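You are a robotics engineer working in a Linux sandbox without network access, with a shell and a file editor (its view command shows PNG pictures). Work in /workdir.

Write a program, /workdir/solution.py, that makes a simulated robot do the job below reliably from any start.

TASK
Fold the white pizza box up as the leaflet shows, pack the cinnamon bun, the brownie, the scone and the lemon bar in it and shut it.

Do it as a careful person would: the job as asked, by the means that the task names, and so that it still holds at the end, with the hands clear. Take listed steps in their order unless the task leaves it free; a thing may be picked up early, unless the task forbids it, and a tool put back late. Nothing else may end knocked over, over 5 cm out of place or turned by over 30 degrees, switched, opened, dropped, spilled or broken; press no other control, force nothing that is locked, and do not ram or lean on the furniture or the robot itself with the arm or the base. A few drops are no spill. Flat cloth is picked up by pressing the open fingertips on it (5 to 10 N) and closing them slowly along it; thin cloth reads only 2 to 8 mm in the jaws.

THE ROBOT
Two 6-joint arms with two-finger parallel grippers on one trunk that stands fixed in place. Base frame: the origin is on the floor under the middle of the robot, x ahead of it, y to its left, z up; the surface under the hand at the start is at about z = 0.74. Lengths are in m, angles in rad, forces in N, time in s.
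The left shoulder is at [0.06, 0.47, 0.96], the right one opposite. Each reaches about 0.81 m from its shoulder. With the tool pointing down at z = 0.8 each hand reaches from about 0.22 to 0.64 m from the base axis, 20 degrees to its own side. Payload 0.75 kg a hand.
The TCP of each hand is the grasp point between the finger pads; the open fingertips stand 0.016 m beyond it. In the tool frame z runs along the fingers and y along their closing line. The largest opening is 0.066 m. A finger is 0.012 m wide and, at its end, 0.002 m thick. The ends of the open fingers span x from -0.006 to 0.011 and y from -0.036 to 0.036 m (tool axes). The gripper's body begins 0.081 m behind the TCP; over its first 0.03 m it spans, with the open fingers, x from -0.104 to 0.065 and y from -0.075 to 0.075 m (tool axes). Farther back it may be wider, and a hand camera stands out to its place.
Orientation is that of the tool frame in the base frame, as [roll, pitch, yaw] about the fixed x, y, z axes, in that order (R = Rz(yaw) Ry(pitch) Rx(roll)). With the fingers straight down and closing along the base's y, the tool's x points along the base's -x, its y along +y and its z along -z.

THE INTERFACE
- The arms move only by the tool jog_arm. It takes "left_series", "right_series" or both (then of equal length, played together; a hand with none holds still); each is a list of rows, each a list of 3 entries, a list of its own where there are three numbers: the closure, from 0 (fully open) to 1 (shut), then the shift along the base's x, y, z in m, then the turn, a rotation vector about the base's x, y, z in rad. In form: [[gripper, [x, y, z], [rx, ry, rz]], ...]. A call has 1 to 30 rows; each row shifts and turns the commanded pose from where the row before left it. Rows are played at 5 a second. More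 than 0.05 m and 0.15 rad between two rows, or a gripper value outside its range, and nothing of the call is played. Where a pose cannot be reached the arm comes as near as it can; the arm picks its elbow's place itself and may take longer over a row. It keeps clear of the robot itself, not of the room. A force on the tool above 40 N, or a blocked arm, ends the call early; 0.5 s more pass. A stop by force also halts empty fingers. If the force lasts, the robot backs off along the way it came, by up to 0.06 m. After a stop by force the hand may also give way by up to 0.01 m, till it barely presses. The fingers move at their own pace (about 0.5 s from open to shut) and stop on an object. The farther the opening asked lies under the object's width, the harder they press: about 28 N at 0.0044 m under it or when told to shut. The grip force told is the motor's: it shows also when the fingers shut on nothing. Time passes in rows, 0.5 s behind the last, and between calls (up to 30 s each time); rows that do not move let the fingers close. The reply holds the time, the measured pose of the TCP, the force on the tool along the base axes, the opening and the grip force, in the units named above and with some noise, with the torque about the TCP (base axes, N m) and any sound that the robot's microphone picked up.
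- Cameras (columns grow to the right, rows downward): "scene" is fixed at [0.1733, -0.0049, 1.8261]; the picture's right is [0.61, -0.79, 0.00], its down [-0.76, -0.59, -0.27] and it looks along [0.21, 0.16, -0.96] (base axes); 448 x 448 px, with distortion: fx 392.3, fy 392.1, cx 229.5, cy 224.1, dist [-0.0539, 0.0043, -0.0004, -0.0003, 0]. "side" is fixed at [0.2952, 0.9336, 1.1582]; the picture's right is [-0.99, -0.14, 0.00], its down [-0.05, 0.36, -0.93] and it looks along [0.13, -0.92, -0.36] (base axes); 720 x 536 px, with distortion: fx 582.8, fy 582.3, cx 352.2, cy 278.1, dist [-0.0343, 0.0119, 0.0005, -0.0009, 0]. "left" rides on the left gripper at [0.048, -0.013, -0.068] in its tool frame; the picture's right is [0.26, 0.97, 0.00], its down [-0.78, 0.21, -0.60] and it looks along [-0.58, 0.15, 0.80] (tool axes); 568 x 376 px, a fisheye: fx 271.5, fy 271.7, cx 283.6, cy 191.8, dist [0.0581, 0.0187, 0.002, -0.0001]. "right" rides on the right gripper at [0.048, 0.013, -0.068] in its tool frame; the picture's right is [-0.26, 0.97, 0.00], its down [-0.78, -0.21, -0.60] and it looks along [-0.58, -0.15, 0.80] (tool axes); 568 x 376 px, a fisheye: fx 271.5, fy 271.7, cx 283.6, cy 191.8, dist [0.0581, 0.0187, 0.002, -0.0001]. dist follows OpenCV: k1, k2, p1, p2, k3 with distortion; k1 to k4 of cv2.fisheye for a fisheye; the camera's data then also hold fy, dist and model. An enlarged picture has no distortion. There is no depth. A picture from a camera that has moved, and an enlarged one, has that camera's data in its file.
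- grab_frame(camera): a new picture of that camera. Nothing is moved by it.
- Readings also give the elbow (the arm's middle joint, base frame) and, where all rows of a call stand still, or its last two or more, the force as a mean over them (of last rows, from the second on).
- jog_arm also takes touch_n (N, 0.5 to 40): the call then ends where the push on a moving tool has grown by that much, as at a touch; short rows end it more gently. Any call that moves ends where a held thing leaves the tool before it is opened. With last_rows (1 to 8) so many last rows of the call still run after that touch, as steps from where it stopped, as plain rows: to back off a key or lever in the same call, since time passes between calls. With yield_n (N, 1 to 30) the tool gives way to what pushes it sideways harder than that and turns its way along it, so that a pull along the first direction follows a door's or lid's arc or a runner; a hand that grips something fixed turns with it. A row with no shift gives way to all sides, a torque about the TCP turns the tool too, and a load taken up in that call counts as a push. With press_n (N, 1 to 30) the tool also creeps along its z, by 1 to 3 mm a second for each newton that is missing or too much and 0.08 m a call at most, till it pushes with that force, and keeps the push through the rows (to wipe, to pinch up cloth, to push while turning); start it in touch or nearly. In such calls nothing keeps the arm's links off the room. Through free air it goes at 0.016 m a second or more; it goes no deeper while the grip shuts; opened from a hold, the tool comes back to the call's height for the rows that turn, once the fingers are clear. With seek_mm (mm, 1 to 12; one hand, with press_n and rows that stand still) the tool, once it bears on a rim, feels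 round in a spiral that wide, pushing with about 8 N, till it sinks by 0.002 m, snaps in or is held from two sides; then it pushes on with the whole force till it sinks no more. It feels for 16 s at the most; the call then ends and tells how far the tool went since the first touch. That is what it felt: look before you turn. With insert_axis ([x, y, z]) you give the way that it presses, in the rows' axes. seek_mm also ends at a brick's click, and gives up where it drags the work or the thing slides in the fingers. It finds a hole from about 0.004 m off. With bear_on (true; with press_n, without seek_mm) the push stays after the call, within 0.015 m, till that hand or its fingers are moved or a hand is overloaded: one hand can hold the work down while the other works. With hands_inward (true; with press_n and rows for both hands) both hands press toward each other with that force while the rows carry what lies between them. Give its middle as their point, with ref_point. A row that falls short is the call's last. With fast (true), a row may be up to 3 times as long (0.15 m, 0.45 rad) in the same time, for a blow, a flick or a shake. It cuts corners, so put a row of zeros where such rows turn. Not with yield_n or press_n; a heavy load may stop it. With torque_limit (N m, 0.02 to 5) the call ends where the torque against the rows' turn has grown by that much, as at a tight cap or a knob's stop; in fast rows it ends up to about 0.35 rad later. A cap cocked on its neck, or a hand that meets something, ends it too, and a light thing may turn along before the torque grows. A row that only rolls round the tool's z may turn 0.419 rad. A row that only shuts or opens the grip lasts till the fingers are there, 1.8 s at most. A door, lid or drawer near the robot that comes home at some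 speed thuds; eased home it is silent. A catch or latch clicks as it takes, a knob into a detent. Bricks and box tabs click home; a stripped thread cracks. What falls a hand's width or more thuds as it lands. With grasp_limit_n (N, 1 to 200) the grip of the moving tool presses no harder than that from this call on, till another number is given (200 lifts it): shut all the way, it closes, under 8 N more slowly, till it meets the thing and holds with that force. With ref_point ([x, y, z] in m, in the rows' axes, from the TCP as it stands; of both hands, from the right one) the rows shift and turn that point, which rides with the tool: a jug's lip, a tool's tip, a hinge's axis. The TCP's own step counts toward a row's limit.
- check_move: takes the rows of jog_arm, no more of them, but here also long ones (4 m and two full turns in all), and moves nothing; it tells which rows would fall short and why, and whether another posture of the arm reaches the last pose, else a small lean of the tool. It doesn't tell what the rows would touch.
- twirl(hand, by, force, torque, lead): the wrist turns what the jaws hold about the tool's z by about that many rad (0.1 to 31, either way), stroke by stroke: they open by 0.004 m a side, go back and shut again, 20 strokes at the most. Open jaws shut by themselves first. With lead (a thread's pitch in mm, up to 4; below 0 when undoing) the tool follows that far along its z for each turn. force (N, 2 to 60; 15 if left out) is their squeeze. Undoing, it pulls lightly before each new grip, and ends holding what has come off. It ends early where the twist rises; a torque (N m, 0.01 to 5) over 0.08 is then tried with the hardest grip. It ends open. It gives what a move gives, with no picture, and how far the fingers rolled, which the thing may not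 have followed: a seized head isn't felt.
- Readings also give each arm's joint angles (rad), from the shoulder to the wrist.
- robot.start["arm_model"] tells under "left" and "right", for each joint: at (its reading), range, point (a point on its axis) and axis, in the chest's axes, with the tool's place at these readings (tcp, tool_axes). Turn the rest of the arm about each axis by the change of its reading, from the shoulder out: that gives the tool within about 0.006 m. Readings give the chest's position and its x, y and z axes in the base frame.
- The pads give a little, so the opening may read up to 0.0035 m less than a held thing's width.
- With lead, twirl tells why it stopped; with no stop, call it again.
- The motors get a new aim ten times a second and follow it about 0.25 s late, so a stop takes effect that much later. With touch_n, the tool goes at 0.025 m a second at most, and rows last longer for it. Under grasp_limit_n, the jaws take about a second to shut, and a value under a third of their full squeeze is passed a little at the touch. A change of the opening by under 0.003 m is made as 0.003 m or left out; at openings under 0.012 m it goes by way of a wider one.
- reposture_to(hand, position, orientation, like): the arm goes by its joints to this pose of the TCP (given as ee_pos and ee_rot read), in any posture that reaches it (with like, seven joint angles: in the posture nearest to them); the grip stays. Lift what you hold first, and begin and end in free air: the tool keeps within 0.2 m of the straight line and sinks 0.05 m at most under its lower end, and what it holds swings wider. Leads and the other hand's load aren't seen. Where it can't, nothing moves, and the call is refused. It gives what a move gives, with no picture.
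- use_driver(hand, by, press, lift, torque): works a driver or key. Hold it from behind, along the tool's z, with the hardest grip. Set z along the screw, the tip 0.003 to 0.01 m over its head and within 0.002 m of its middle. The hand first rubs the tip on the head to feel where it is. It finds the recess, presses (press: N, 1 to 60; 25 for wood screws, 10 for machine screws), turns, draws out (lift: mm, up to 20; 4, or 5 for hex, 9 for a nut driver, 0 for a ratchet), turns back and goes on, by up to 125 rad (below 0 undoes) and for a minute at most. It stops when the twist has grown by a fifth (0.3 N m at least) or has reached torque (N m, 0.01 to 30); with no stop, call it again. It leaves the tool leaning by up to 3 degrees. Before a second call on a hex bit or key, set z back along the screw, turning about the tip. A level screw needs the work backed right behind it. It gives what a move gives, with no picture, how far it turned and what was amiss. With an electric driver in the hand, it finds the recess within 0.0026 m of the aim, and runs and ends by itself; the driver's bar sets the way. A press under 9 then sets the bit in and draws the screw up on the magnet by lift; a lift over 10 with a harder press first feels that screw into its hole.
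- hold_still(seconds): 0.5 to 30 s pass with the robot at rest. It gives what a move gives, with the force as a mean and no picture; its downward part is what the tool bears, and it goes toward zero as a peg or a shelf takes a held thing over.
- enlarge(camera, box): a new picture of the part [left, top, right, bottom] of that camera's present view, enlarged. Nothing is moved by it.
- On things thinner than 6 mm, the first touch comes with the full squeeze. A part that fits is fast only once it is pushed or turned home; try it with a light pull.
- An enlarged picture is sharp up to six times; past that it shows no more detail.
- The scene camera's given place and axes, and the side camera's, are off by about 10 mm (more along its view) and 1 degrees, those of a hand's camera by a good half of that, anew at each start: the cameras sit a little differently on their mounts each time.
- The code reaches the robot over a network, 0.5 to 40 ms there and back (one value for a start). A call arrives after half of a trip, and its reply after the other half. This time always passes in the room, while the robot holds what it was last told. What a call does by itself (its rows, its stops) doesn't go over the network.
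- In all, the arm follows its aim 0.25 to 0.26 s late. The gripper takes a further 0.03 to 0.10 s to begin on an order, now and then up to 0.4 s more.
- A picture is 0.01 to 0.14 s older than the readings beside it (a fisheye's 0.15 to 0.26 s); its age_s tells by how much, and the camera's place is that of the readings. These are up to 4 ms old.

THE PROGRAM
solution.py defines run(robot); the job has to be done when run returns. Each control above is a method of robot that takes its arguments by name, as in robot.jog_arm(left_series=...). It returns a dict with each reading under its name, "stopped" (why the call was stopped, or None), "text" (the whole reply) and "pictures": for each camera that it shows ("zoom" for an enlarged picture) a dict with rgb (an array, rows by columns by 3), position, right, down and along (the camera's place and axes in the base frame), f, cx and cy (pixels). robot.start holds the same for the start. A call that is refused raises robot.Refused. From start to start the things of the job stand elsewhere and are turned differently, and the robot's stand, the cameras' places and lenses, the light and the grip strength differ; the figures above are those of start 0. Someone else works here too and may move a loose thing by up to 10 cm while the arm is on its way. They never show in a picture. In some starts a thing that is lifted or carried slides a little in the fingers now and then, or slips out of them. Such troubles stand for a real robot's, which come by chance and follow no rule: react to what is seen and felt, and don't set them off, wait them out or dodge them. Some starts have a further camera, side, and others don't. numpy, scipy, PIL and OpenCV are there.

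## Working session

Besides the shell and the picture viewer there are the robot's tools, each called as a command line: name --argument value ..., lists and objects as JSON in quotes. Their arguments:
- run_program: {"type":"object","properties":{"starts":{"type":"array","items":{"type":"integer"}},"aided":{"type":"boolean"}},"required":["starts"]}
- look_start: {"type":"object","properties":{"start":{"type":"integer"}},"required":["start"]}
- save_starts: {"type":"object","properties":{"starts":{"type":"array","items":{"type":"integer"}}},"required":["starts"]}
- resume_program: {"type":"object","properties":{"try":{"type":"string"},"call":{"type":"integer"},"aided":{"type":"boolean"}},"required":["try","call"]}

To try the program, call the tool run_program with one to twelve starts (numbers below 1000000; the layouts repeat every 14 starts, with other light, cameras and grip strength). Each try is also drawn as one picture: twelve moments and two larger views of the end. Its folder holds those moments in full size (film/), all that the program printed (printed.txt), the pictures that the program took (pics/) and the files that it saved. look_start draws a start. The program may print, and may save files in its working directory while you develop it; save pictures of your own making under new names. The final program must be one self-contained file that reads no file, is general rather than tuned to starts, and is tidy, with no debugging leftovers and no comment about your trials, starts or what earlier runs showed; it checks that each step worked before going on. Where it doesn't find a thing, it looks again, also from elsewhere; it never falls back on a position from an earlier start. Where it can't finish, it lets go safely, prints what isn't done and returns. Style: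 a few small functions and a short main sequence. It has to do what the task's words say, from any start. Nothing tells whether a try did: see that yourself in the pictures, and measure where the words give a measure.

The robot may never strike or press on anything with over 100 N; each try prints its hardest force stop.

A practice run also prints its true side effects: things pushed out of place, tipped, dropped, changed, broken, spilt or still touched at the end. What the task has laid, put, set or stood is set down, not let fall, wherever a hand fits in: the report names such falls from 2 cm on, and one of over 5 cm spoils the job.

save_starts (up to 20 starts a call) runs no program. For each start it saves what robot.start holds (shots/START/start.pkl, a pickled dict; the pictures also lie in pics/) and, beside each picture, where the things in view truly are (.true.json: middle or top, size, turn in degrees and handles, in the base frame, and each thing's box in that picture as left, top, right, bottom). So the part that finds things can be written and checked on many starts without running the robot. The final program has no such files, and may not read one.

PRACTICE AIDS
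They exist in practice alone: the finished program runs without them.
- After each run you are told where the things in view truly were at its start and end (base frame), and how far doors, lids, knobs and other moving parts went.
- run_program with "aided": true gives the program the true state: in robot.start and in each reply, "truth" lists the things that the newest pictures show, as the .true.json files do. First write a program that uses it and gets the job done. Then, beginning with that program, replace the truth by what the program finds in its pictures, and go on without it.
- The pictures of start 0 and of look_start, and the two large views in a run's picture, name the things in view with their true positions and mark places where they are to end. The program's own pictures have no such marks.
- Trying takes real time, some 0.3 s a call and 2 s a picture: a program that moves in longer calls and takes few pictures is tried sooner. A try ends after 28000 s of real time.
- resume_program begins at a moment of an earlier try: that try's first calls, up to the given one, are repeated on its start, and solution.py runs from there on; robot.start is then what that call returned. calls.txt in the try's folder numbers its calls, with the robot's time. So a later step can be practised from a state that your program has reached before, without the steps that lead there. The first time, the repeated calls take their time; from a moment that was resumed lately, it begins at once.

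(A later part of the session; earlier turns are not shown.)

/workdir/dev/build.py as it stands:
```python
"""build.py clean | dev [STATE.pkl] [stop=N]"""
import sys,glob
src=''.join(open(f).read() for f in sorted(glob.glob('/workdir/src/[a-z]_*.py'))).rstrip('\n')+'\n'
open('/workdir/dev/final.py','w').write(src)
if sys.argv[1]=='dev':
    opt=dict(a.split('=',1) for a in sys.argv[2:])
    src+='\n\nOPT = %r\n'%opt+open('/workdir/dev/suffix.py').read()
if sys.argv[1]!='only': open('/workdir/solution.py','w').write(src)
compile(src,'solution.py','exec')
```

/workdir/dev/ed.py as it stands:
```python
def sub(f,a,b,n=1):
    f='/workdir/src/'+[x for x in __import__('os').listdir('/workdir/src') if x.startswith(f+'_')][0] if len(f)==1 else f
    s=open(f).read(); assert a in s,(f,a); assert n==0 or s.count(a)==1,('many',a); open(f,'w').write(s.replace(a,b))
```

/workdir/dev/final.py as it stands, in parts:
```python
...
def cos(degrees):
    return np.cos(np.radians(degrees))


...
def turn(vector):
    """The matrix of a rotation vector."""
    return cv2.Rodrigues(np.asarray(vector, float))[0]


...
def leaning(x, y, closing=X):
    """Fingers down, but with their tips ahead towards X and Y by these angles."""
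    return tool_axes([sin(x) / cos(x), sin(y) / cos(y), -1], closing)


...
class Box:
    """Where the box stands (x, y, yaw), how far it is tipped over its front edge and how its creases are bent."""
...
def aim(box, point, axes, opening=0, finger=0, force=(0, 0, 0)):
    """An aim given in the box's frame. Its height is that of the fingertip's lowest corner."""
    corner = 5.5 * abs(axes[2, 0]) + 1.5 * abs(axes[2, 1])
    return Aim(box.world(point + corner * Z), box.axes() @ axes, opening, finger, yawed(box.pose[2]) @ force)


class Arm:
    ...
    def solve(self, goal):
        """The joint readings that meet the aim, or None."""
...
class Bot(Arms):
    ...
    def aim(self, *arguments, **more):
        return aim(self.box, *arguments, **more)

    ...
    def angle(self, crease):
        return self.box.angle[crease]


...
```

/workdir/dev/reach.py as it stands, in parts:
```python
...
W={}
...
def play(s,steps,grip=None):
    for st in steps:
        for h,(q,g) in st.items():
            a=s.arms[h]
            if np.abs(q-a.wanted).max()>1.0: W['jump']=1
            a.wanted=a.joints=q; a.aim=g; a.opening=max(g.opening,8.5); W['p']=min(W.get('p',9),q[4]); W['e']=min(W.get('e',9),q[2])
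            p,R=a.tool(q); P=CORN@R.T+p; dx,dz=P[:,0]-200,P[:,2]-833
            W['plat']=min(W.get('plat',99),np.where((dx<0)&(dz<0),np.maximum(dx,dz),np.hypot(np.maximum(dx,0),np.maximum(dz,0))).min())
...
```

```bash
cd /workdir && cat src/c_vision.py; cat dev/reach.py; cat tmp/t.sh
```

```text
# ---------------------------------------------------------------- vision

def blurred(image, sigma):
    return cv2.GaussianBlur(image.astype('f4'), (0, 0), sigma)


def sample(image, pixels):
    pixels = np.clip(pixels, -1e4, 1e4).astype('f4')
    return cv2.remap(image, pixels[..., 0], pixels[..., 1], cv2.INTER_LINEAR)


class View:
    """A picture and its camera. `card` is 1 on white card, -1 on anything coloured and 0 on the dark robot."""

    def __init__(self, picture):
        self.lens = picture
        self.eye = 1000 * np.array(picture['position'])
        self.axes = Rotation.from_matrix(np.c_[picture['right'], picture['down'], picture['along']]).as_matrix()
        self.rgb = blurred(picture['rgb'], 0.7) + 6
        blue = self.rgb[..., 2]
        warmth = np.log(self.rgb[..., 0] / blue)
        white = np.percentile(warmth[blue > np.percentile(blue, 93)], 60)
        wood = (warmth > white + 0.3) & (warmth < white + 0.85)
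        wood |= not wood.any()
        self.warmth = warmth - np.median(warmth[wood])
        card = np.clip(np.minimum(-0.24 - self.warmth, self.warmth + 0.95) / 0.1, -1, 1)
        self.card = np.minimum(card, np.clip((blue / np.median(blue[wood]) - 1.0) / 0.25, 0, 1))

    def project(self, points, error=np.zeros(6)):
        x, y, z = np.moveaxis((points - self.eye - error[:3]) @ turn(error[3:]) @ self.axes, -1, 0)
        lens, k, off = self.lens, self.lens.get('dist'), np.hypot(x, y) + 1e-9
        if lens.get('model') == 'fisheye':
            angle = np.arctan2(off, z)
            radius = angle * np.polyval([k[3], k[2], k[1], k[0], 1], np.minimum(angle, 1.3) ** 2)
        else:
            radius = off / np.maximum(z, 1)
            if k is not None:
                radius = radius * np.polyval([k[1], k[0], 1], np.minimum(radius, 1) ** 2)
        return np.stack([lens['cx'] + lens['f'] * radius * x / off,
                         lens['cy'] + lens.get('fy', lens['f']) * radius * y / off], -1)

    def border_in_picture(self, points, outward, reach):
        """Where the card really ends near these border points: pixels, normals and which of them were found."""
        pixels = self.project(points)
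        normals = (self.project(points + np.cross(outward, Z)) - pixels)[:, ::-1] * (1, -1)
        normals *= np.sign(np.sum(normals * (self.project(points + outward) - pixels), 1))[:, None]
        normals /= np.linalg.norm(normals, axis=1)[:, None] + 1e-9
        steps = np.arange(-reach - 3, reach + 3.1, 0.5)
        line = pixels[:, None] + steps[:, None] * normals[:, None]
        card, blue = sample(self.card, line), sample(self.rgb[..., 2], line)
        steps, drop = steps[6:-6], blue[:, 5:-7] - blue[:, 7:-5]
        strength = drop * (card[:, :-12] > 0.5) * (card[:, 12:] < -0.5) * np.exp(-0.5 * (steps / reach) ** 2)
        rows, best = np.arange(len(points)), np.clip(strength.argmax(1), 1, len(steps) - 2)
        before, peak, after = (drop[rows, best + k] for k in (-1, 0, 1))
        offset = steps[best] + np.clip(0.25 * (before - after) / (before - 2 * peak + after - 1e-6), -0.5, 0.5)
        return pixels + offset[:, None] * normals, normals, strength[rows, best] > 3

    def align(self, box, reaches):
        """Correct the camera's place by the flat blank's border. Tells whether enough of that fits."""
        points, outward = box.world(BORDER), BORDER_NORMALS @ box.axes().T
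        for reach in reaches:
            pixels, normals, found = self.border_in_picture(points, outward, reach)

            def misfit(error):
                across = np.sum((self.project(points[found], error) - pixels[found]) * normals[found], 1)
                return np.r_[across, error[:3] * 0.02, error[3:] * 10]

            fit = least_squares(misfit, np.zeros(6), loss='cauchy', f_scale=reach / 6, x_scale=[200] * 3 + [1] * 3, max_nfev=20)
            self.eye, self.axes = self.eye + fit.x[:3], turn(fit.x[3:]) @ self.axes
        fitting = outward[found][np.abs(fit.fun[:-6]) < 1]
        self.quality = len(fitting), found.sum(), np.linalg.eigvalsh(fitting.T @ fitting)[1], np.median(np.abs(fit.fun[:-6]))
        return len(fitting) > max(60, 0.8 * found.sum()) and np.linalg.eigvalsh(fitting.T @ fitting)[1] > 12


class Plan:
    """A square of a level plane as a view shows it, in steps of so many mm: x along the columns, y down the rows."""

    def __init__(self, view, centre, half, step):
        self.view, self.step = view, step
        self.corner = np.array(centre, float) - [half, half, 0]
        y, x = np.mgrid[0:2 * half:step, 0:2 * half:step]
        self.points = self.corner + np.stack([x, y, 0 * x], -1)
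        self.pixels = view.project(self.points)
        self.card = self.take(view.card)

    def take(self, image):
        return sample(image, self.pixels)

    def project(self, points):
        eye = self.view.eye
        rays = points - eye
        return (eye - self.corner + rays * (self.corner[2] - eye[2]) / np.minimum(rays[:, 2:], -5))[:, :2] / self.step

    def draw(self, box):
        """The box's white faces and, in black, its cut edges."""
        image = np.zeros(self.card.shape, 'u1')
        axes, origin, layers = box.axes(), box.world([0, 0, 0]), []
        for name, (rotation, shift) in box.frames().items():
            rotation = axes @ rotation
            under = PANELS[name][3] @ rotation[:, :2].T + axes @ shift + origin
            faces = np.array([under, under + CARD * rotation[:, 2]])
            layers.append((under[:, 2].mean(), name, faces, int(rotation[:, 2] @ (self.view.eye - under[0]) > 0)))
        for _, name, faces, seen in sorted(layers, key=lambda layer: layer[0]):
            faces = np.round(16 * self.project(faces.reshape(-1, 3))).astype('i4').reshape(2, -1, 2)
            strips = np.stack([faces[0], np.roll(faces[0], -1, 0), np.roll(faces[1], -1, 0), faces[1]], 1)
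            for k, strip in enumerate(strips):
                cv2.fillConvexPoly(image, strip, 0 if k in CUT_EDGES[name] else 1, cv2.LINE_8, 4)
            cv2.fillPoly(image, [faces[seen]], 1, cv2.LINE_8, 4)
        return image

    def support(self, box):
        """The area of card that the box explains, less what it wrongly covers."""
        return float(np.vdot(self.draw(box).astype('f4'), self.card)) * self.step ** 2

    def mismatch(self, box):
        """The share of the box's outline along which the picture contradicts it."""
        drawn = blurred(cv2.morphologyEx(self.draw(box), cv2.MORPH_CLOSE, np.ones((7, 7), 'u1')), 4 / self.step)
        band = (np.abs(drawn - 0.5) > 0.15) & (np.abs(drawn - 0.5) < 0.45)
        agreement = (np.sign(drawn - 0.5) * self.card)[band]
        return (np.sum(agreement < -0.5) + 30) / (np.sum(np.abs(agreement) > 0.5) + 30)


def search_box(view, box, half, yaws):
    """The box moved to where its outline fits best, within so many mm and among these yaws."""
    plan = Plan(view, [*box.pose[:2], TABLE], half + 400, 5)
    matches = []
    for yaw in yaws:
        drawn = plan.draw(box.altered([*box.pose[:2], yaw])).astype('f4')
        pattern = drawn - 0.8 * cv2.dilate(drawn, np.ones((9, 9), 'u1'))
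        margin = half // 5
        _, score, _, spot = cv2.minMaxLoc(cv2.matchTemplate(plan.card, pattern[margin:-margin, margin:-margin], cv2.TM_CCORR))
        matches.append((score, *(box.pose[:2] + 5 * (np.array(spot) - margin)), yaw))
    return box.altered(max(matches)[1:])


def fit_box(plan, box, ranges, slack=20):
    """Fit the box's pose, and the creases that have a range given, to the plan. What is hidden stays as expected."""
    expected = np.r_[box.pose, [np.clip(box.angle[name], low + 1, high - 1) for name, (low, high) in ranges.items()]]
    bounds = [(value - room, value + room) for value, room in zip(box.pose, (slack, slack, slack / 2))]

    def model(values):
        return box.altered(values[:3], **dict(zip(ranges, values[3:])))

    def cost(values):
        return np.abs(values - expected).sum() - plan.support(model(values))

    best = differential_evolution(cost, bounds + list(ranges.values()), x0=expected, popsize=7, maxiter=40,
                                  mutation=(0.4, 0.9), tol=0, atol=4, seed=0, polish=False).x
    for k, (low, high) in enumerate(ranges.values(), 3):
        best = min([best] + [np.r_[best[:k], angle, best[k + 1:]] for angle in np.arange(low, high, 1.5)], key=cost)
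    return model(best)


@dataclass
class Pastry:
    """`seen` is the height of the outline that shows, `period` the turn after which it looks the same."""
    name: str
    length: float
    width: float
    seen: float
    period: float
    spot: tuple


PASTRIES = [Pastry('cinnamon bun', 54, 54, 8, 0, (-27, -42)), Pastry('lemon bar', 56, 38, 17, 180, (35, -42)),
            Pastry('brownie', 48, 48, 12, 90, (-30, 25)), Pastry('scone', 49, 49, 23, 0, (30, 25))]


def pastry_patterns(pastry, yaw, step):
    """What the pastry's top looks like: on wood and, for the white lemon bar, on card too."""
    reach = int((pastry.length / 2 + 8) / step)
    y, x = step * np.mgrid[-reach:reach + 1, -reach:reach + 1]
    along, across = x * cos(yaw) + y * sin(yaw), y * cos(yaw) - x * sin(yaw)
    outside = (np.maximum(abs(along) - pastry.length / 2, abs(across) - pastry.width / 2) if pastry.period
               else np.hypot(x, y) - pastry.width / 2 + 2 * (pastry.name == 'scone'))
    top, icing = (np.clip(0.5 - (outside + inset) / step, 0, 1).astype('f4') for inset in (0, 2.5))
    return [top - 2 * icing, top - icing] if pastry.name == 'lemon bar' else [top]


def find_pastry(view, pastry, centre, half, foot, step=1.5):
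    """How well the pastry fits (up to 1), its foot's middle and its yaw, if it stands `foot` above the table."""
    plan = Plan(view, [*centre[:2], TABLE + foot + pastry.seen], half + 40, step)
    red, green, blue = np.moveaxis(np.log(np.maximum(plan.take(view.rgb), 6)), -1, 0)
    yellow = cv2.medianBlur(green - blue, 3)
    cocoa = cv2.morphologyEx(blurred(red - green - 0.6 * yellow, 1), cv2.MORPH_CLOSE, np.ones((5, 5), 'u1'))
    grain = blurred(np.abs(blurred(green, 1 / step) - blurred(green, 3 / step)), 6 / step)
    rimmed = (cv2.dilate(yellow, np.ones((int(50 / step),) * 2, 'u1')) - blurred(yellow, 7 / step)) / 0.3

    def stands_out(image):
        return (blurred(image, 7 / step) - blurred(image, 35 / step)) / 0.08

    image, likeness = {'cinnamon bun': (yellow, np.minimum(stands_out(yellow), grain / 0.015 - 1)),
                       'scone': (yellow, np.minimum(stands_out(yellow), 2 - grain / 0.015)),
                       'brownie': (cocoa, stands_out(cocoa) * 1.5),
                       'lemon bar': (np.minimum(yellow, np.median(yellow) + 0.4), rimmed)}[pastry.name]
    matches = []
    for yaw in np.arange(0, pastry.period or 1, 5):
        for pattern in pastry_patterns(pastry, yaw, step):
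            edge = len(pattern) // 2
            scores = cv2.matchTemplate(image, pattern, cv2.TM_CCOEFF_NORMED) * np.clip(likeness, 0, 1)[edge:-edge, edge:-edge]
            _, score, _, (column, row) = cv2.minMaxLoc(scores)
            matches.append((score, *plan.points[row + edge, column + edge, :2], yaw))
    score, x, y, yaw = max(matches)
    return score, np.array([x, y, TABLE + foot]), yaw


"""for each job, at which box poses it can be done (kinematics and platform only)"""
import sys,pickle,copy,itertools; sys.path.append('/workdir/dev')
import numpy as np, final as S, clear as C
start=pickle.load(open('/workdir/shots/1/start.pkl','rb'))
class Robot:
    class Refused(Exception): pass
    start=start
W={}
def call(s,control,**k):
    if control=='reposture_to': s.arms[k['hand']].joints=np.delete(k['like'],2)*s.arms[k['hand']].signs
    return dict(stopped=None,text='')
S.Arms.call=call
CORN=np.array([[x,y,z] for x,y,z in list(itertools.product((-20,30),(-75,75),(-111,-78)))+list(itertools.product((-118,-65),(-22,22),(-155,-98)))+list(itertools.product((30,65),(-27,27),(-95,-60)))+list(itertools.product((-28,28),(-30,30),(-200,)))])
def play(s,steps,grip=None):
    for st in steps:
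        for h,(q,g) in st.items():
            a=s.arms[h]
            if np.abs(q-a.wanted).max()>1.0: W['jump']=1
            a.wanted=a.joints=q; a.aim=g; a.opening=max(g.opening,8.5); W['p']=min(W.get('p',9),q[4]); W['e']=min(W.get('e',9),q[2])
            p,R=a.tool(q); P=CORN@R.T+p; dx,dz=P[:,0]-200,P[:,2]-833
            W['plat']=min(W.get('plat',99),np.where((dx<0)&(dz<0),np.maximum(dx,dz),np.hypot(np.maximum(dx,0),np.maximum(dz,0))).min())
S.Arms.play=play
def look(s,ranges={},slack=20,**e): s.box=s.box.altered(**e); return 0
S.Bot.look=look; S.free_place=lambda bot,best,*a: bot.box.pose.copy()
def pack(bot,p):
    for h in (82,9): bot.swing(left=bot.aim((*p.spot,h),S.leaning(0,-15),50))
    return True
bot=S.Bot(Robot)
for h,a in bot.arms.items(): bot.reposture(h,a.aside())
def attempt(bot,pose,step,args):
    b=copy.deepcopy(bot); b.box=b.box.altered(pose); W.clear()
    if b.left.aim.opening==0: b.swing(left=S.on_front(b.box))
    step(b,*args); return b
if __name__=='__main__':
  jobs=eval(sys.argv[1]); XS=eval(sys.argv[2]); YS=eval(sys.argv[3]); AS=eval(sys.argv[4])
  for k,(what,step,*args) in enumerate(S.JOB):
    if k<4: continue
    if k>max(jobs): break
    step=pack if step is S.pack else step
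    if k in jobs:
        print(k,what,'  yaws',AS,'x',XS)
        for y in YS:
            row=[]
            for yaw in AS:
                t=''
                for x in XS:
                    try: attempt(bot,[x,y,yaw],step,args); t+='J' if 'jump' in W else 'P' if W['plat']<3 else 's' if W['p']<0.2 else 'e' if W['e']<0.55 else '.'
                    except S.Failed as e: t+='L' if 'left' in str(e) else 'R'
                row.append(t)
            print('  %4d'%y,*row)
    bot=attempt(bot,[398,-135,0] if k<8 else [400,-70,-3] if k<19 else [390,20,0],step,args)
#!/bin/bash
# t.sh RUNPREFIX FROMJOB TOJOB [regex]
for d in /workdir/runs/$1*; do echo "## $(basename $d)"; awk -v a=$2 -v b=$3 '/^JOB/{j=$2} j>=a && j<=b' $d/trace.txt | grep -v "^  pic" | grep -E "${4:-.}" | sed -e 's/\[ */[/g' -e 's/  */ /g' -e 's/ [0-9.]*s$//' | cut -c1-170; done
```

```bash
cd /workdir && python3 dev/build.py only && cat > tmp/far.py <<'E'
import sys; sys.path.append('/workdir/dev')
import reach as R, final as S, numpy as np, itertools
bot=R.bot
for Yg,lean,lx,share,tmax in [(30,-35,0,1,34),(45,-45,0,1,34),(50,-50,0,1,34),(45,-45,10,1,34),(45,-40,0,0.6,34),(30,-35,0,0.5,34),(30,-35,12,0.5,34),(40,-40,12,0.6,34),(40,-40,12,1,30)]:
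    print(Yg,lean,lx,share,tmax)
    for y in (-170,-150,-132,-110):
        row=[]
        for yaw in (-12,0,12):
            t=''
            for x in (380,403,425):
                box=S.Box([x,y,yaw]); ok=True; R.W.clear(); b=bot
                try:
                    for tilt,h in ((0,80),(0,26),(16,26),(tmax,26)):
                        rot=S.turn(np.radians(tilt)*S.Y); r2=S.turn(np.radians(tilt*share)*S.Y)
                        g=S.aim(box,76.6*S.X+rot@[-153.2,Yg,h], r2@S.leaning(lx,lean),0)
                        q=b.left.solve(g)
                        if q is None: ok=False;break
                        R.play(b,[{'left':(q,g)}])
                except S.Failed: ok=False
                t+='L' if not ok else 'P' if R.W['plat']<3 else 'e' if R.W['e']<0.55 else '.'
            row.append(t)
        print('   ',y,*row)
E
python3 tmp/far.py
```

```text
30 -35 0 1 34
    -170 LLL LLL .LL
    -150 LLL LLL ..L
    -132 LLL .LL ...
    -110 LLL ..L ...
45 -45 0 1 34
    -170 LLL ..L ...
    -150 LLL ... ...
    -132 .LL ... ...
    -110 ..L ... ...
50 -50 0 1 34
    -170 eLL ... P..
    -150 .LL ... P..
    -132 ..L ... P..
    -110 ... ... P..
45 -45 10 1 34
    -170 eLL ... P..
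    -150 .eL ... P..
    -132 ..L ... P..
    -110 ... ... P..
45 -40 0 0.6 34
    -170 LLL ..L ...
    -150 .LL ... ...
    -132 ..L ... ...
    -110 ... ... ...
30 -35 0 0.5 34
    -170 LLL eLL ..L
    -150 LLL ..L ...
    -132 .LL ... ...
    -110 ..L ... ...
30 -35 12 0.5 34
    -170 .LL ..L P..
    -150 ..L ... P..
    -132 ... ... P..
    -110 ... ... P..
40 -40 12 0.6 34
    -170 .eL ... P..
    -150 ..e ... P..
    -132 ... ... P..
    -110 ... ... P..
40 -40 12 1 30
    -170 eLL ..e P..
    -150 .eL ... P..
    -132 ..e ... P..
    -110 ... ... P..
```

```bash
cd /workdir && python3 - <<'E'
import sys; sys.path.append('dev')
from ed import sub
sub('f',"* cos(bot.angle('near side')), 30, height]\n        return bot.aim(point, rotation @ leaning(0, -35)","* cos(bot.angle('near side')), 46, height]\n        return bot.aim(point, rotation @ leaning(0, -46)")
E
python3 dev/build.py dev && python3 dev/dry2.py 1 v 2>&1 | tail -40 | cut -c1-200
```

```text
find the blank             True [400.6 -13.9  -0.8] 0s
   place [ 403. -132.    0.]
   place [400. -75.   0.]
   place [390.  20.   0.]
slide the blank into reach True [ 403. -132.    0.] 11s l el1.41 p0.57 r1.0..1.6 r el1.30 p0.63 r1.7..2.3
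   left 324/117 207/61 150/49 267/82 290/83 241/94 151/56 242/102 145/49 144/21
   right 158/25 148/23 205/58 162/52 - 161/24 147/48 263/103 250/104 212/54
calibrate the arms         True [ 403. -132.    0.] 52s l el1.09 p0.69 r-1.9..1.8 r el1.23 p0.71 r-1.2..2.5
place the blank            True [ 403. -132.    0.] 10s l el1.41 p0.65 r1.0..1.4 r el1.72 p0.63 r1.7..2.1
fold the near side wall    True [ 403. -132.    0.] 32s 7:rail/platform:936 l el0.98 p0.67 r1.0..1.4 r el1.74 p0.43 r1.7..2.7
fold the far side wall     True [ 403. -132.    0.] 44s l el0.95 p0.43 r0.9..1.7 r el1.00 p0.93 r0.4..2.0
fold the far back ear      True [ 403. -132.    0.] 34s l el1.07 p0.61 r1.1..1.4 r el1.44 p0.73 r1.7..2.1
fold the near back ear     True [ 403. -132.    0.] 34s l el1.07 p0.61 r1.1..1.4 r el1.94 p0.42 r1.7..2.3
fold the far front ear     True [400. -75.   0.] 42s l el0.90 p0.59 r1.0..1.4 r el1.55 p0.63 r1.7..2.2
fold the near front ear    True [400. -75.   0.] 33s l el1.49 p0.37 r1.1..1.5 r el1.55 p0.69 r1.7..2.2
raise the front wall       True [400. -75.   0.] 36s 12:f-/fish:1020 l el1.30 p0.55 r-0.7..1.5 r el1.56 p0.53 r1.7..2.7
roll the front wall over   True [400. -75.   0.] 41s 13:f-/fish:1034 l el0.78 p0.43 r-1.1..1.4 r el1.58 p0.59 r1.7..2.1
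raise the back wall        True [400. -75.   0.] 36s l el1.03 p0.61 r-1.1..1.3 r el1.67 p0.94 r-1.0..1.7
turn the far wing in       True [400. -75.   0.] 21s l el1.24 p0.85 r-1.1..-1.1 r el0.82 p0.78 r1.4..2.7
turn the near wing in      True [400. -75.   0.] 27s l el1.35 p0.56 r-1.0..-1.0 r el1.77 p0.39 r-1.6..1.7
turn the flap in           True [400. -75.   0.] 23s 0:swr1159:f+/flap l el1.07 p0.68 r-1.1..-1.0 r el1.86 p0.62 r-0.1..1.7
   JUMP right [ 0.5  0.4  2.1 -0.8  0.3 -0.3] [ 0.6  0.4  2.2 -1.5  0.3  0.4]
   JUMP right [ 0.6  0.4  2.2 -1.5  0.3  0.4] [ 0.6  0.5  2.2 -2.   0.4  1. ]
crease the far wing        True [400. -75.   0.] 30s r el1.56 p0.29 r-1.2..1.7
crease the near wing       True [400. -75.   0.] 29s r el1.57 p0.60 r-1.3..1.7
stand the lid up           True [390.  20.   0.] 36s l el1.07 p0.72 r-1.1..1.4 r el1.75 p0.83 r-1.1..1.7
pack the cinnamon bun      True [390.  20.   0.] 17s l el1.14 p0.69 r0.7..1.6
pack the lemon bar         True [390.  20.   0.] 18s l el0.82 p0.59 r0.7..1.7
pack the brownie           True [390.  20.   0.] 16s l el1.48 p0.39 r0.8..1.4
pack the scone             True [390.  20.   0.] 17s l el1.25 p0.50 r0.9..1.9
shut the lid               True [390.  20.   0.] 50s l el1.64 p0.60 r-2.1..1.4 r el1.04 p0.69 r-0.8..1.7
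total 698.6
```

```bash
cd /workdir && cat dev/suffix.py dev/build.py; ls runs | tail -5
```

```text
import pickle, time, traceback, sys
np.set_printoptions(linewidth=220, suppress=True, precision=1)
_D = dict(calls=0, n=0, truth=[], clock=0, job='', pic=None, log=None)
_NAMES = {'right side': 'near side', 'left side': 'far side', 'right front ear': 'near front ear', 'right back ear': 'near back ear',
          'left front ear': 'far front ear', 'left back ear': 'far back ear', 'front wall': 'front', 'wall top': 'rim', 'inner wall': 'inner',
          'back wall': 'back', 'lid': 'lid', 'right lid wing': 'near wing', 'left lid wing': 'far wing', 'lid flap': 'flap'}
def _short(n): return ''.join(w[0] for w in n.split()).upper() if ' ' in n else n
def log(*a):
    if _D['log'] is None: _D['log'] = open('trace.txt', 'w')
    print(*a, file=_D['log'], flush=True)
class _P(pickle.Pickler):
    def persistent_id(s, o): return o.__name__ if isinstance(o, type) and globals().get(o.__name__) is o and o.__module__ == __name__ else None
class _U(pickle.Unpickler):
    def persistent_load(s, n): return globals()[n]
def _dump(o, name):
    with open(name, 'wb') as f: _P(f).dump(o)
_call = Arms.call
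def _mycall(s, control, **k):
    r = _call(s, control, **k); _D['calls'] += 1; _D['clock'] = r.get('clock', _D['clock'])
    f = sys._getframe(1)
    while f.f_code.co_name in ('play', 'go', 'swing', 'wait', 'rise', 'step_aside', 'scene_view', 'hand_view', 'go_on', '<listcomp>'): f = f.f_back
    where = '%s:%d' % (f.f_code.co_name, f.f_lineno)
    if control in ('grab_frame', 'enlarge'):
        _D['truth'] = r.get('truth') or []; _D['n'] += 1
        p = _D['pic'] = r['pictures']['zoom' if control == 'enlarge' else k['camera']]
        log('  pic', _D['n'], 'call', _D['calls'], k['camera'], where)
        _dump(dict(p=p, truth=_D['truth'], q={h: a.joints for h, a in s.arms.items()}, box=s.box, scene=(s.scene.eye, s.scene.axes)), 'p%03d.pkl' % _D['n'])
    else:
        B = yawed(s.box.pose[2]).T
        with open('log.pkl', 'ab') as out: pickle.dump(dict(call=_D['calls'], where=where, control=control, moved=[h for h in HANDS if h + '_series' in k], stopped=r['stopped'], clock=r['clock'],
            **{h: dict(q=a.joints, cmd=tuple(a.commanded), load=a.load, wanted=a.wanted, sent=a.sent, heading=a.heading, force=a.aim.force, errors=a.errors.copy()) for h, a in s.arms.items()}), out)
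        hs = [h for h in HANDS if control == 'hold_still' or h + '_series' in k or k.get('hand') == h]
        log('c%d %.0fs %s' % (_D['calls'], r['clock'], where), *['| %s e%s F%s o%.1f' % (h[0], (B @ s.arms[h].lag()).round().astype(int), (-B @ s.arms[h].load[:3]).round().astype(int), s.arms[h].opening) for h in hs])
    for l in r['text'].split('\n'):
        if l and not l.startswith(('clock', 'left_', 'right_', 'chest', 'left joints', 'right joints', 'stops so far', 'taken')) and 'of its own' not in l: log('  >>', l[:170])
    return r
Arms.call = _mycall
def _true():
    T = {t['name']: t for t in _D['truth']}; B = T.get('white pizza box')
    return T, (None if B is None else np.array([1000 * B['centre'][0], 1000 * B['centre'][1], wrap(B['yaw'] - 180)])), {_NAMES[n[16:]]: t['now'] for n, t in T.items() if n[16:] in _NAMES}
_fit = fit_box
def fit_box(plan, box, ranges, *a, **k):
    t = time.process_time(); out = _fit(plan, box, ranges, *a, **k); T, pose, ang = _true()
    im = np.clip(plan.take(plan.view.rgb)[..., ::-1], 0, 255).astype('u1').copy()
    for name, (R, sh) in out.frames().items():
        P = out.world(np.c_[PANELS[name][3], np.full(len(PANELS[name][3]), 1.5)] @ R.T + sh)
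        cv2.polylines(im, [np.round(16 * plan.project(P)).astype('i4')], True, (0, 0, 255), 1, cv2.LINE_AA, 4)
    cv2.imwrite('z%03d.png' % _D['n'], np.ascontiguousarray(im.transpose(1, 0, 2)[::-1, ::-1]))
    log('  L%d' % _D['n'], out.pose, 'moved', out.pose - box.pose, 'mis %.2f' % plan.mismatch(out), '' if pose is None else 'err %s' % (out.pose - pose), 'tip %.0f' % out.tip if out.tip else '',
        *['%s=%.0f/%s' % (_short(n), out.angle[n], '%.0f' % ang[n] if n in ang else '?') for n in PANELS if n in ranges or (n in ang and abs(ang[n] - out.angle[n]) > 5)], '%.1fs' % (time.process_time() - t))
    return out
_align = View.align
def _myalign(s, box, reaches):
    e, A = s.eye, s.axes; ok = _align(s, box, reaches); log('  align', ok, np.array(getattr(s, 'quality', 0)), s.eye - e, np.degrees(turn_vector(s.axes @ A.T))); return ok
View.align = _myalign
_fit_arms = fit_arms
def fit_arms(bot, shots):
    before = bot.box.pose.copy(); r = _fit_arms(bot, shots); log('  fit_arms %.2f' % r, len(shots), 'gauge', bot.box.pose - before)
    for h, a in bot.arms.items(): log('   ', h, a.errors * np.repeat([1000, 1000, 1, 1000, 1, 1000], 3))
    _dump([(a.name, g, v.eye, v.axes) for a, g, v in shots], 'shots.pkl')
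    return r
_find = find_pastry
def find_pastry(view, pastry, *a, **k):
    r = _find(view, pastry, *a, **k); t = _true()[0].get(pastry.name)
    log('  food', pastry.name, '%.2f' % r[0], r[1], r[2], *([] if t is None else ['err', r[1][:2] - 1000 * np.array(t['centre'][:2]), 'yaw', t['yaw'], 'tilt', t['tilt']])); return r
_succeeds = succeeds
def succeeds(bot, what, step, *arguments):
    k = [j[0] for j in JOB].index(what)
    if k < _D.get('first', 0): return True
    if k >= int(OPT.get('stop', 99)): raise StopIteration
    _dump(({n: v for n, v in vars(bot).items() if n != 'robot'}, k, _D['calls'], _D['n']), 'job%02d.state' % k)
    log('JOB', k, what, 'call', _D['calls'], '%.0fs' % _D['clock'])
    def traced(*a):
        try: ok = step(*a)
        except Exception as e:
            log('  !!', repr(e)); raise
        if not ok: log('  !! not yet')
        return ok
    return _succeeds(bot, what, traced, *arguments)
_Bot, _run = Bot, run
def run(robot):
    if 'state' in OPT:
        state, _D['first'], _D['calls'], _D['n'] = _U(open(OPT['state'], 'rb')).load()
        def init(s, robot): vars(s).update(state, robot=robot)
        Bot.__init__ = init
    try: _run(robot)
    except StopIteration: print('stopped as asked')
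    except Exception: print(traceback.format_exc()[-1500:])
"""build.py clean | dev [STATE.pkl] [stop=N]"""
import sys,glob
src=''.join(open(f).read() for f in sorted(glob.glob('/workdir/src/[a-z]_*.py'))).rstrip('\n')+'\n'
open('/workdir/dev/final.py','w').write(src)
if sys.argv[1]=='dev':
    opt=dict(a.split('=',1) for a in sys.argv[2:])
    src+='\n\nOPT = %r\n'%opt+open('/workdir/dev/suffix.py').read()
if sys.argv[1]!='only': open('/workdir/solution.py','w').write(src)
compile(src,'solution.py','exec')
060_start16
060_start19
061_start15
061_start17
061_start20
```

run_program --starts '[28,29,30,31]' --aided true

```text
start 28: the program ran to its end; ended at 834 s after 404 calls; force stops 0; side effects: none; picture: runs/062_start28/film.png
truly, at the start (base frame, m): white pizza box middle [0.433, -0.027, 0.741], turned 160.0 degrees; cinnamon bun middle [0.441, 0.375, 0.762], turned 114.0 degrees; white pizza box inside top [0.433, -0.029, 0.743], turned 160.0 degrees; brownie middle [0.475, 0.293, 0.761], turned 120.0 degrees; scone middle [0.392, 0.254, 0.763], turned 134.0 degrees; lemon bar middle [0.356, 0.336, 0.76], turned -161.0 degrees; white pizza box right side middle [0.337, 0.007, 0.741], turned to -0.0 degrees (shut 90.0, open 0.0); white pizza box right back ear middle [0.302, -0.093, 0.741], turned to 0.0 degrees (shut 90.0, open 0.0); white pizza box right front ear middle [0.374, 0.108, 0.741], turned to -0.0 degrees (shut 90.0, open 0.0); white pizza box back wall middle [0.397, -0.128, 0.741], turned to -0.0 degrees (shut 90.0, open 0.0); bun board middle [0.416, 0.315, 0.745], turned -66.0 degrees; white pizza box right lid wing middle [0.276, -0.197, 0.741], turned to 0.0 degrees (shut 90.0, open 0.0); white pizza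 box front wall middle [0.47, 0.074, 0.741], turned to -0.0 degrees (shut 90.0, open 0.0); white pizza box wall top middle [0.479, 0.101, 0.741], turned to -0.0 degrees (shut 90.0, open 0.0); white pizza box lid middle [0.363, -0.224, 0.741], turned to 0.0 degrees (shut 90.0, open 0.0); white pizza box inner wall middle [0.489, 0.128, 0.741], turned to 0.0 degrees (shut 90.0, open 0.0)
truly, at the end (base frame, m): white pizza box middle [0.374, 0.03, 0.741], turned -177.0 degrees; cinnamon bun middle [0.344, 0.062, 0.755], turned 102.0 degrees; white pizza box inside top [0.374, 0.029, 0.743], turned -177.0 degrees; brownie middle [0.475, 0.293, 0.761], turned 120.0 degrees; scone middle [0.392, 0.254, 0.763], turned 134.0 degrees; lemon bar middle [0.41, -0.001, 0.753], turned -86.0 degrees; white pizza box lid flap middle [0.388, -0.199, 0.899], turned to 55.8 degrees (shut 90.0, open 0.0); bun board middle [0.416, 0.315, 0.745], turned -66.0 degrees; white pizza box right lid wing middle [0.31, -0.14, 0.842], turned to 85.0 degrees (shut 90.0, open 0.0); white pizza box lid middle [0.385, -0.147, 0.826], turned to 5.5 degrees (shut 90.0, open 0.0); white pizza box left lid wing middle [0.454, -0.131, 0.842], turned to 94.5 degrees (shut 90.0, open 0.0); white pizza box wall top middle [0.369, 0.109, 0.793], turned to 80.8 degrees (shut 90.0, open 0.0); white pizza box right front ear middle [0.321, 0.106, 0.768], turned to 89.6 degrees (shut 90.0, open 0.0)
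truly, parts that move: white pizza box right side turns from 90 (shut) to 0 (open) degrees: -0 at the start, -0 to 152.6 on the way, 88.7 at the end; white pizza box right back ear turns from 90 (shut) to 0 (open) degrees: 0 at the start, -51.1 to 153.6 on the way, 90 at the end; white pizza box right front ear turns from 90 (shut) to 0 (open) degrees: -0 at the start, -51.2 to 154.3 on the way, 89.6 at the end; white pizza box back wall turns from 90 (shut) to 0 (open) degrees: -0 at the start, -1.8 to 40.3 on the way, 38 at the end; white pizza box right lid wing turns from 90 (shut) to 0 (open) degrees: 0 at the start, 0 to 144.3 on the way, 85 at the end; white pizza box front wall turns from 90 (shut) to 0 (open) degrees: -0 at the start, -0 to 90.7 on the way, 89.5 at the end; white pizza box wall top turns from 90 (shut) to 0 (open) degrees: -0 at the start, -0.1 to 96.8 on the way, 80.8 at the end; white pizza box lid turns from 90 (shut) to 0 (open) degrees: 0 at the start, -3.5 to 18.8 on the way, 5.5 at the end
Could not pack the scone: the scone is not under the hand.
Could not pack the scone: the scone is not under the hand.
Could not pack the scone: the scone is not under the hand.
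Not done: pack the scone; shut the lid

start 29: the program ran to its end; ended at 844 s after 402 calls; force stops 0; side effects: none; picture: runs/062_start29/film.png
truly, at the start (base frame, m): white pizza box middle [0.39, 0.006, 0.741], turned 180.0 degrees; cinnamon bun middle [0.442, 0.301, 0.762], turned 17.0 degrees; white pizza box inside top [0.39, 0.004, 0.743], turned 180.0 degrees; brownie middle [0.356, 0.277, 0.761], turned 23.0 degrees; scone middle [0.328, 0.365, 0.763], turned 37.0 degrees; lemon bar middle [0.414, 0.39, 0.76], turned 102.0 degrees; white pizza box right side middle [0.287, 0.006, 0.741], turned to -0.0 degrees (shut 90.0, open 0.0); white pizza box right front ear middle [0.288, 0.114, 0.741], turned to -0.0 degrees (shut 90.0, open 0.0); white pizza box right back ear middle [0.287, -0.101, 0.741], turned to 0.0 degrees (shut 90.0, open 0.0); bun board middle [0.385, 0.333, 0.745], turned -163.0 degrees; white pizza box front wall middle [0.39, 0.113, 0.741], turned to -0.0 degrees (shut 90.0, open 0.0); white pizza box back wall middle [0.389, -0.101, 0.741], turned to -0.0 degrees (shut 90.0, open 0.0); white pizza box wall top middle [0.39, 0.142, 0.741], turned to -0.0 degrees (shut 90.0, open 0.0); white pizza box inner wall middle [0.39, 0.171, 0.741], turned to 0.0 degrees (shut 90.0, open 0.0); white pizza box left side middle [0.492, 0.006, 0.741], turned to -0.0 degrees (shut 90.0, open 0.0); white pizza box right lid wing middle [0.298, -0.206, 0.741], turned to 0.0 degrees (shut 90.0, open 0.0)
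truly, at the end (base frame, m): white pizza box middle [0.394, 0.016, 0.741], turned -179.0 degrees; cinnamon bun middle [0.362, 0.052, 0.755], turned -8.0 degrees; white pizza box inside top [0.394, 0.014, 0.743], turned -179.0 degrees; brownie middle [0.356, 0.277, 0.761], turned 23.0 degrees; scone middle [0.421, 0.042, 0.757], turned 37.0 degrees; lemon bar middle [0.427, -0.023, 0.753], turned 91.0 degrees; bun board middle [0.385, 0.333, 0.745], turned -163.0 degrees
truly, parts that move: white pizza box right side turns from 90 (shut) to 0 (open) degrees: -0 at the start, -0 to 151.3 on the way, 89.6 at the end; white pizza box right front ear turns from 90 (shut) to 0 (open) degrees: -0 at the start, -46.4 to 153.3 on the way, 89.6 at the end; white pizza box right back ear turns from 90 (shut) to 0 (open) degrees: 0 at the start, -46.4 to 152.6 on the way, 89.5 at the end; white pizza box front wall turns from 90 (shut) to 0 (open) degrees: -0 at the start, -0 to 90.6 on the way, 89.6 at the end; white pizza box back wall turns from 90 (shut) to 0 (open) degrees: -0 at the start, -2 to 90.5 on the way, 87.7 at the end; white pizza box wall top turns from 90 (shut) to 0 (open) degrees: -0 at the start, -0.1 to 87 on the way, 79.6 at the end; white pizza box inner wall turns from 90 (shut) to 0 (open) degrees: 0 at the start, 0 to 110.5 on the way, 99.7 at the end; white pizza box left side turns from 90 (shut) to 0 (open) degrees: -0 at the start, -0 to 151.6 on the way, 89.6 at the end
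The box is folded, packed and shut.

start 30: the program ran to its end; ended at 971 s after 450 calls; force stops 1, the hardest at 40 N; side effects: none; picture: runs/062_start30/film.png
truly, at the start (base frame, m): white pizza box middle [0.418, -0.05, 0.741], turned 150.0 degrees; cinnamon bun middle [0.378, 0.405, 0.762], turned 90.0 degrees; white pizza box inside top [0.417, -0.051, 0.743], turned 150.0 degrees; brownie middle [0.376, 0.316, 0.761], turned 96.0 degrees; scone middle [0.284, 0.315, 0.763], turned 110.0 degrees; lemon bar middle [0.285, 0.404, 0.76], turned 175.0 degrees; white pizza box right side middle [0.329, 0.002, 0.741], turned to -0.0 degrees (shut 90.0, open 0.0); white pizza box right front ear middle [0.384, 0.094, 0.741], turned to -0.0 degrees (shut 90.0, open 0.0); white pizza box right back ear middle [0.275, -0.09, 0.741], turned to 0.0 degrees (shut 90.0, open 0.0); bun board middle [0.331, 0.36, 0.745], turned -90.0 degrees; white pizza box front wall middle [0.472, 0.043, 0.741], turned to -0.0 degrees (shut 90.0, open 0.0); white pizza box back wall middle [0.363, -0.143, 0.741], turned to -0.0 degrees (shut 90.0, open 0.0); white pizza box wall top middle [0.486, 0.067, 0.741], turned to -0.0 degrees (shut 90.0, open 0.0); white pizza box inner wall middle [0.501, 0.092, 0.741], turned to 0.0 degrees (shut 90.0, open 0.0); white pizza box right lid wing middle [0.231, -0.187, 0.741], turned to 0.0 degrees (shut 90.0, open 0.0); white pizza box left side middle [0.506, -0.102, 0.741], turned to -0.0 degrees (shut 90.0, open 0.0)
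truly, at the end (base frame, m): white pizza box middle [0.403, 0.018, 0.741], turned -177.0 degrees; cinnamon bun middle [0.36, 0.042, 0.755], turned 117.0 degrees; white pizza box inside top [0.403, 0.017, 0.743], turned -177.0 degrees; brownie middle [0.378, 0.316, 0.761], turned 95.0 degrees; scone middle [0.425, 0.049, 0.757], turned 112.0 degrees; lemon bar middle [0.441, -0.015, 0.753], turned 87.0 degrees; bun board middle [0.334, 0.361, 0.745], turned -91.0 degrees; towel middle [0.518, 0.535, 0.756], its own corners [[0.572, 0.636, 0.745], [0.435, 0.614, 0.742], [0.442, 0.417, 0.743], [0.594, 0.466, 0.741]], 26% lying open
truly, parts that move: white pizza box right side turns from 90 (shut) to 0 (open) degrees: -0 at the start, -0 to 154.1 on the way, 88.7 at the end; white pizza box right front ear turns from 90 (shut) to 0 (open) degrees: -0 at the start, -56.4 to 155.5 on the way, 89.8 at the end; white pizza box right back ear turns from 90 (shut) to 0 (open) degrees: 0 at the start, -56.3 to 157.1 on the way, 92.4 at the end; white pizza box front wall turns from 90 (shut) to 0 (open) degrees: -0 at the start, -0 to 91.3 on the way, 89.5 at the end; white pizza box back wall turns from 90 (shut) to 0 (open) degrees: -0 at the start, -1.8 to 90.6 on the way, 52.2 at the end; white pizza box wall top turns from 90 (shut) to 0 (open) degrees: -0 at the start, -0.1 to 95.8 on the way, 81 at the end; white pizza box inner wall turns from 90 (shut) to 0 (open) degrees: 0 at the start, 0 to 110.1 on the way, 98.1 at the end; white pizza box right lid wing turns from 90 (shut) to 0 (open) degrees: 0 at the start, 0 to 149.5 on the way, 86.2 at the end
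Could not shut the lid yet.
Could not shut the lid: stopped in row 7 (right hand): the force on the tool passed its limit at 40 N (the readings are from after the stop); the commanded pose is now the measured one.
Could not shut the lid: the box does not look as it should.
Not done: shut the lid

start 31: the program ran to its end; ended at 855 s after 411 calls; force stops 0; side effects: none; picture: runs/062_start31/film.png
truly, at the start (base frame, m): white pizza box middle [0.4, -0.003, 0.741], turned -151.0 degrees; cinnamon bun middle [0.484, 0.324, 0.762], turned 89.0 degrees; white pizza box inside top [0.401, -0.004, 0.743], turned -151.0 degrees; brownie middle [0.481, 0.235, 0.761], turned 95.0 degrees; scone middle [0.389, 0.236, 0.763], turned 109.0 degrees; lemon bar middle [0.391, 0.325, 0.76], turned 174.0 degrees; white pizza box right side middle [0.311, -0.053, 0.741], turned to -0.0 degrees (shut 90.0, open 0.0); white pizza box right back ear middle [0.364, -0.146, 0.741], turned to 0.0 degrees (shut 90.0, open 0.0); white pizza box back wall middle [0.453, -0.096, 0.741], turned to -0.0 degrees (shut 90.0, open 0.0); white pizza box right front ear middle [0.258, 0.041, 0.741], turned to -0.0 degrees (shut 90.0, open 0.0); white pizza box front wall middle [0.347, 0.091, 0.741], turned to -0.0 degrees (shut 90.0, open 0.0); white pizza box wall top middle [0.333, 0.116, 0.741], turned to -0.0 degrees (shut 90.0, open 0.0); white pizza box left side middle [0.489, 0.048, 0.741], turned to -0.0 degrees (shut 90.0, open 0.0); white pizza box inner wall middle [0.319, 0.141, 0.741], turned to -0.0 degrees (shut 90.0, open 0.0); white pizza box left back ear middle [0.541, -0.046, 0.741], turned to 0.0 degrees (shut 90.0, open 0.0); white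 pizza box left front ear middle [0.436, 0.141, 0.741], turned to -0.0 degrees (shut 90.0, open 0.0)
truly, at the end (base frame, m): white pizza box middle [0.38, 0.026, 0.741], turned -178.0 degrees; cinnamon bun middle [0.342, 0.055, 0.755], turned 86.0 degrees; white pizza box inside top [0.38, 0.024, 0.743], turned -178.0 degrees; brownie middle [0.481, 0.235, 0.761], turned 95.0 degrees; scone middle [0.408, 0.052, 0.757], turned 108.0 degrees; lemon bar middle [0.415, -0.017, 0.753], turned 91.0 degrees; bun board middle [0.437, 0.28, 0.745], turned -91.0 degrees; white pizza box wall top middle [0.378, 0.104, 0.793], turned to 90.3 degrees (shut 90.0, open 0.0)
truly, parts that move: white pizza box right side turns from 90 (shut) to 0 (open) degrees: -0 at the start, -0 to 152.6 on the way, 89.7 at the end; white pizza box right back ear turns from 90 (shut) to 0 (open) degrees: 0 at the start, -51 to 155.6 on the way, 89.7 at the end; white pizza box back wall turns from 90 (shut) to 0 (open) degrees: -0 at the start, -1.9 to 90.5 on the way, 87.7 at the end; white pizza box right front ear turns from 90 (shut) to 0 (open) degrees: -0 at the start, -51 to 153.5 on the way, 89.6 at the end; white pizza box front wall turns from 90 (shut) to 0 (open) degrees: -0 at the start, -0 to 91.5 on the way, 89.5 at the end; white pizza box wall top turns from 90 (shut) to 0 (open) degrees: -0 at the start, -0.1 to 97.5 on the way, 90.3 at the end; white pizza box left side turns from 90 (shut) to 0 (open) degrees: -0 at the start, -0 to 154.7 on the way, 89.6 at the end; white pizza box inner wall turns from 90 (shut) to 0 (open) degrees: -0 at the start, -0 to 109.9 on the way, 90.2 at the end
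The box is folded, packed and shut.
```

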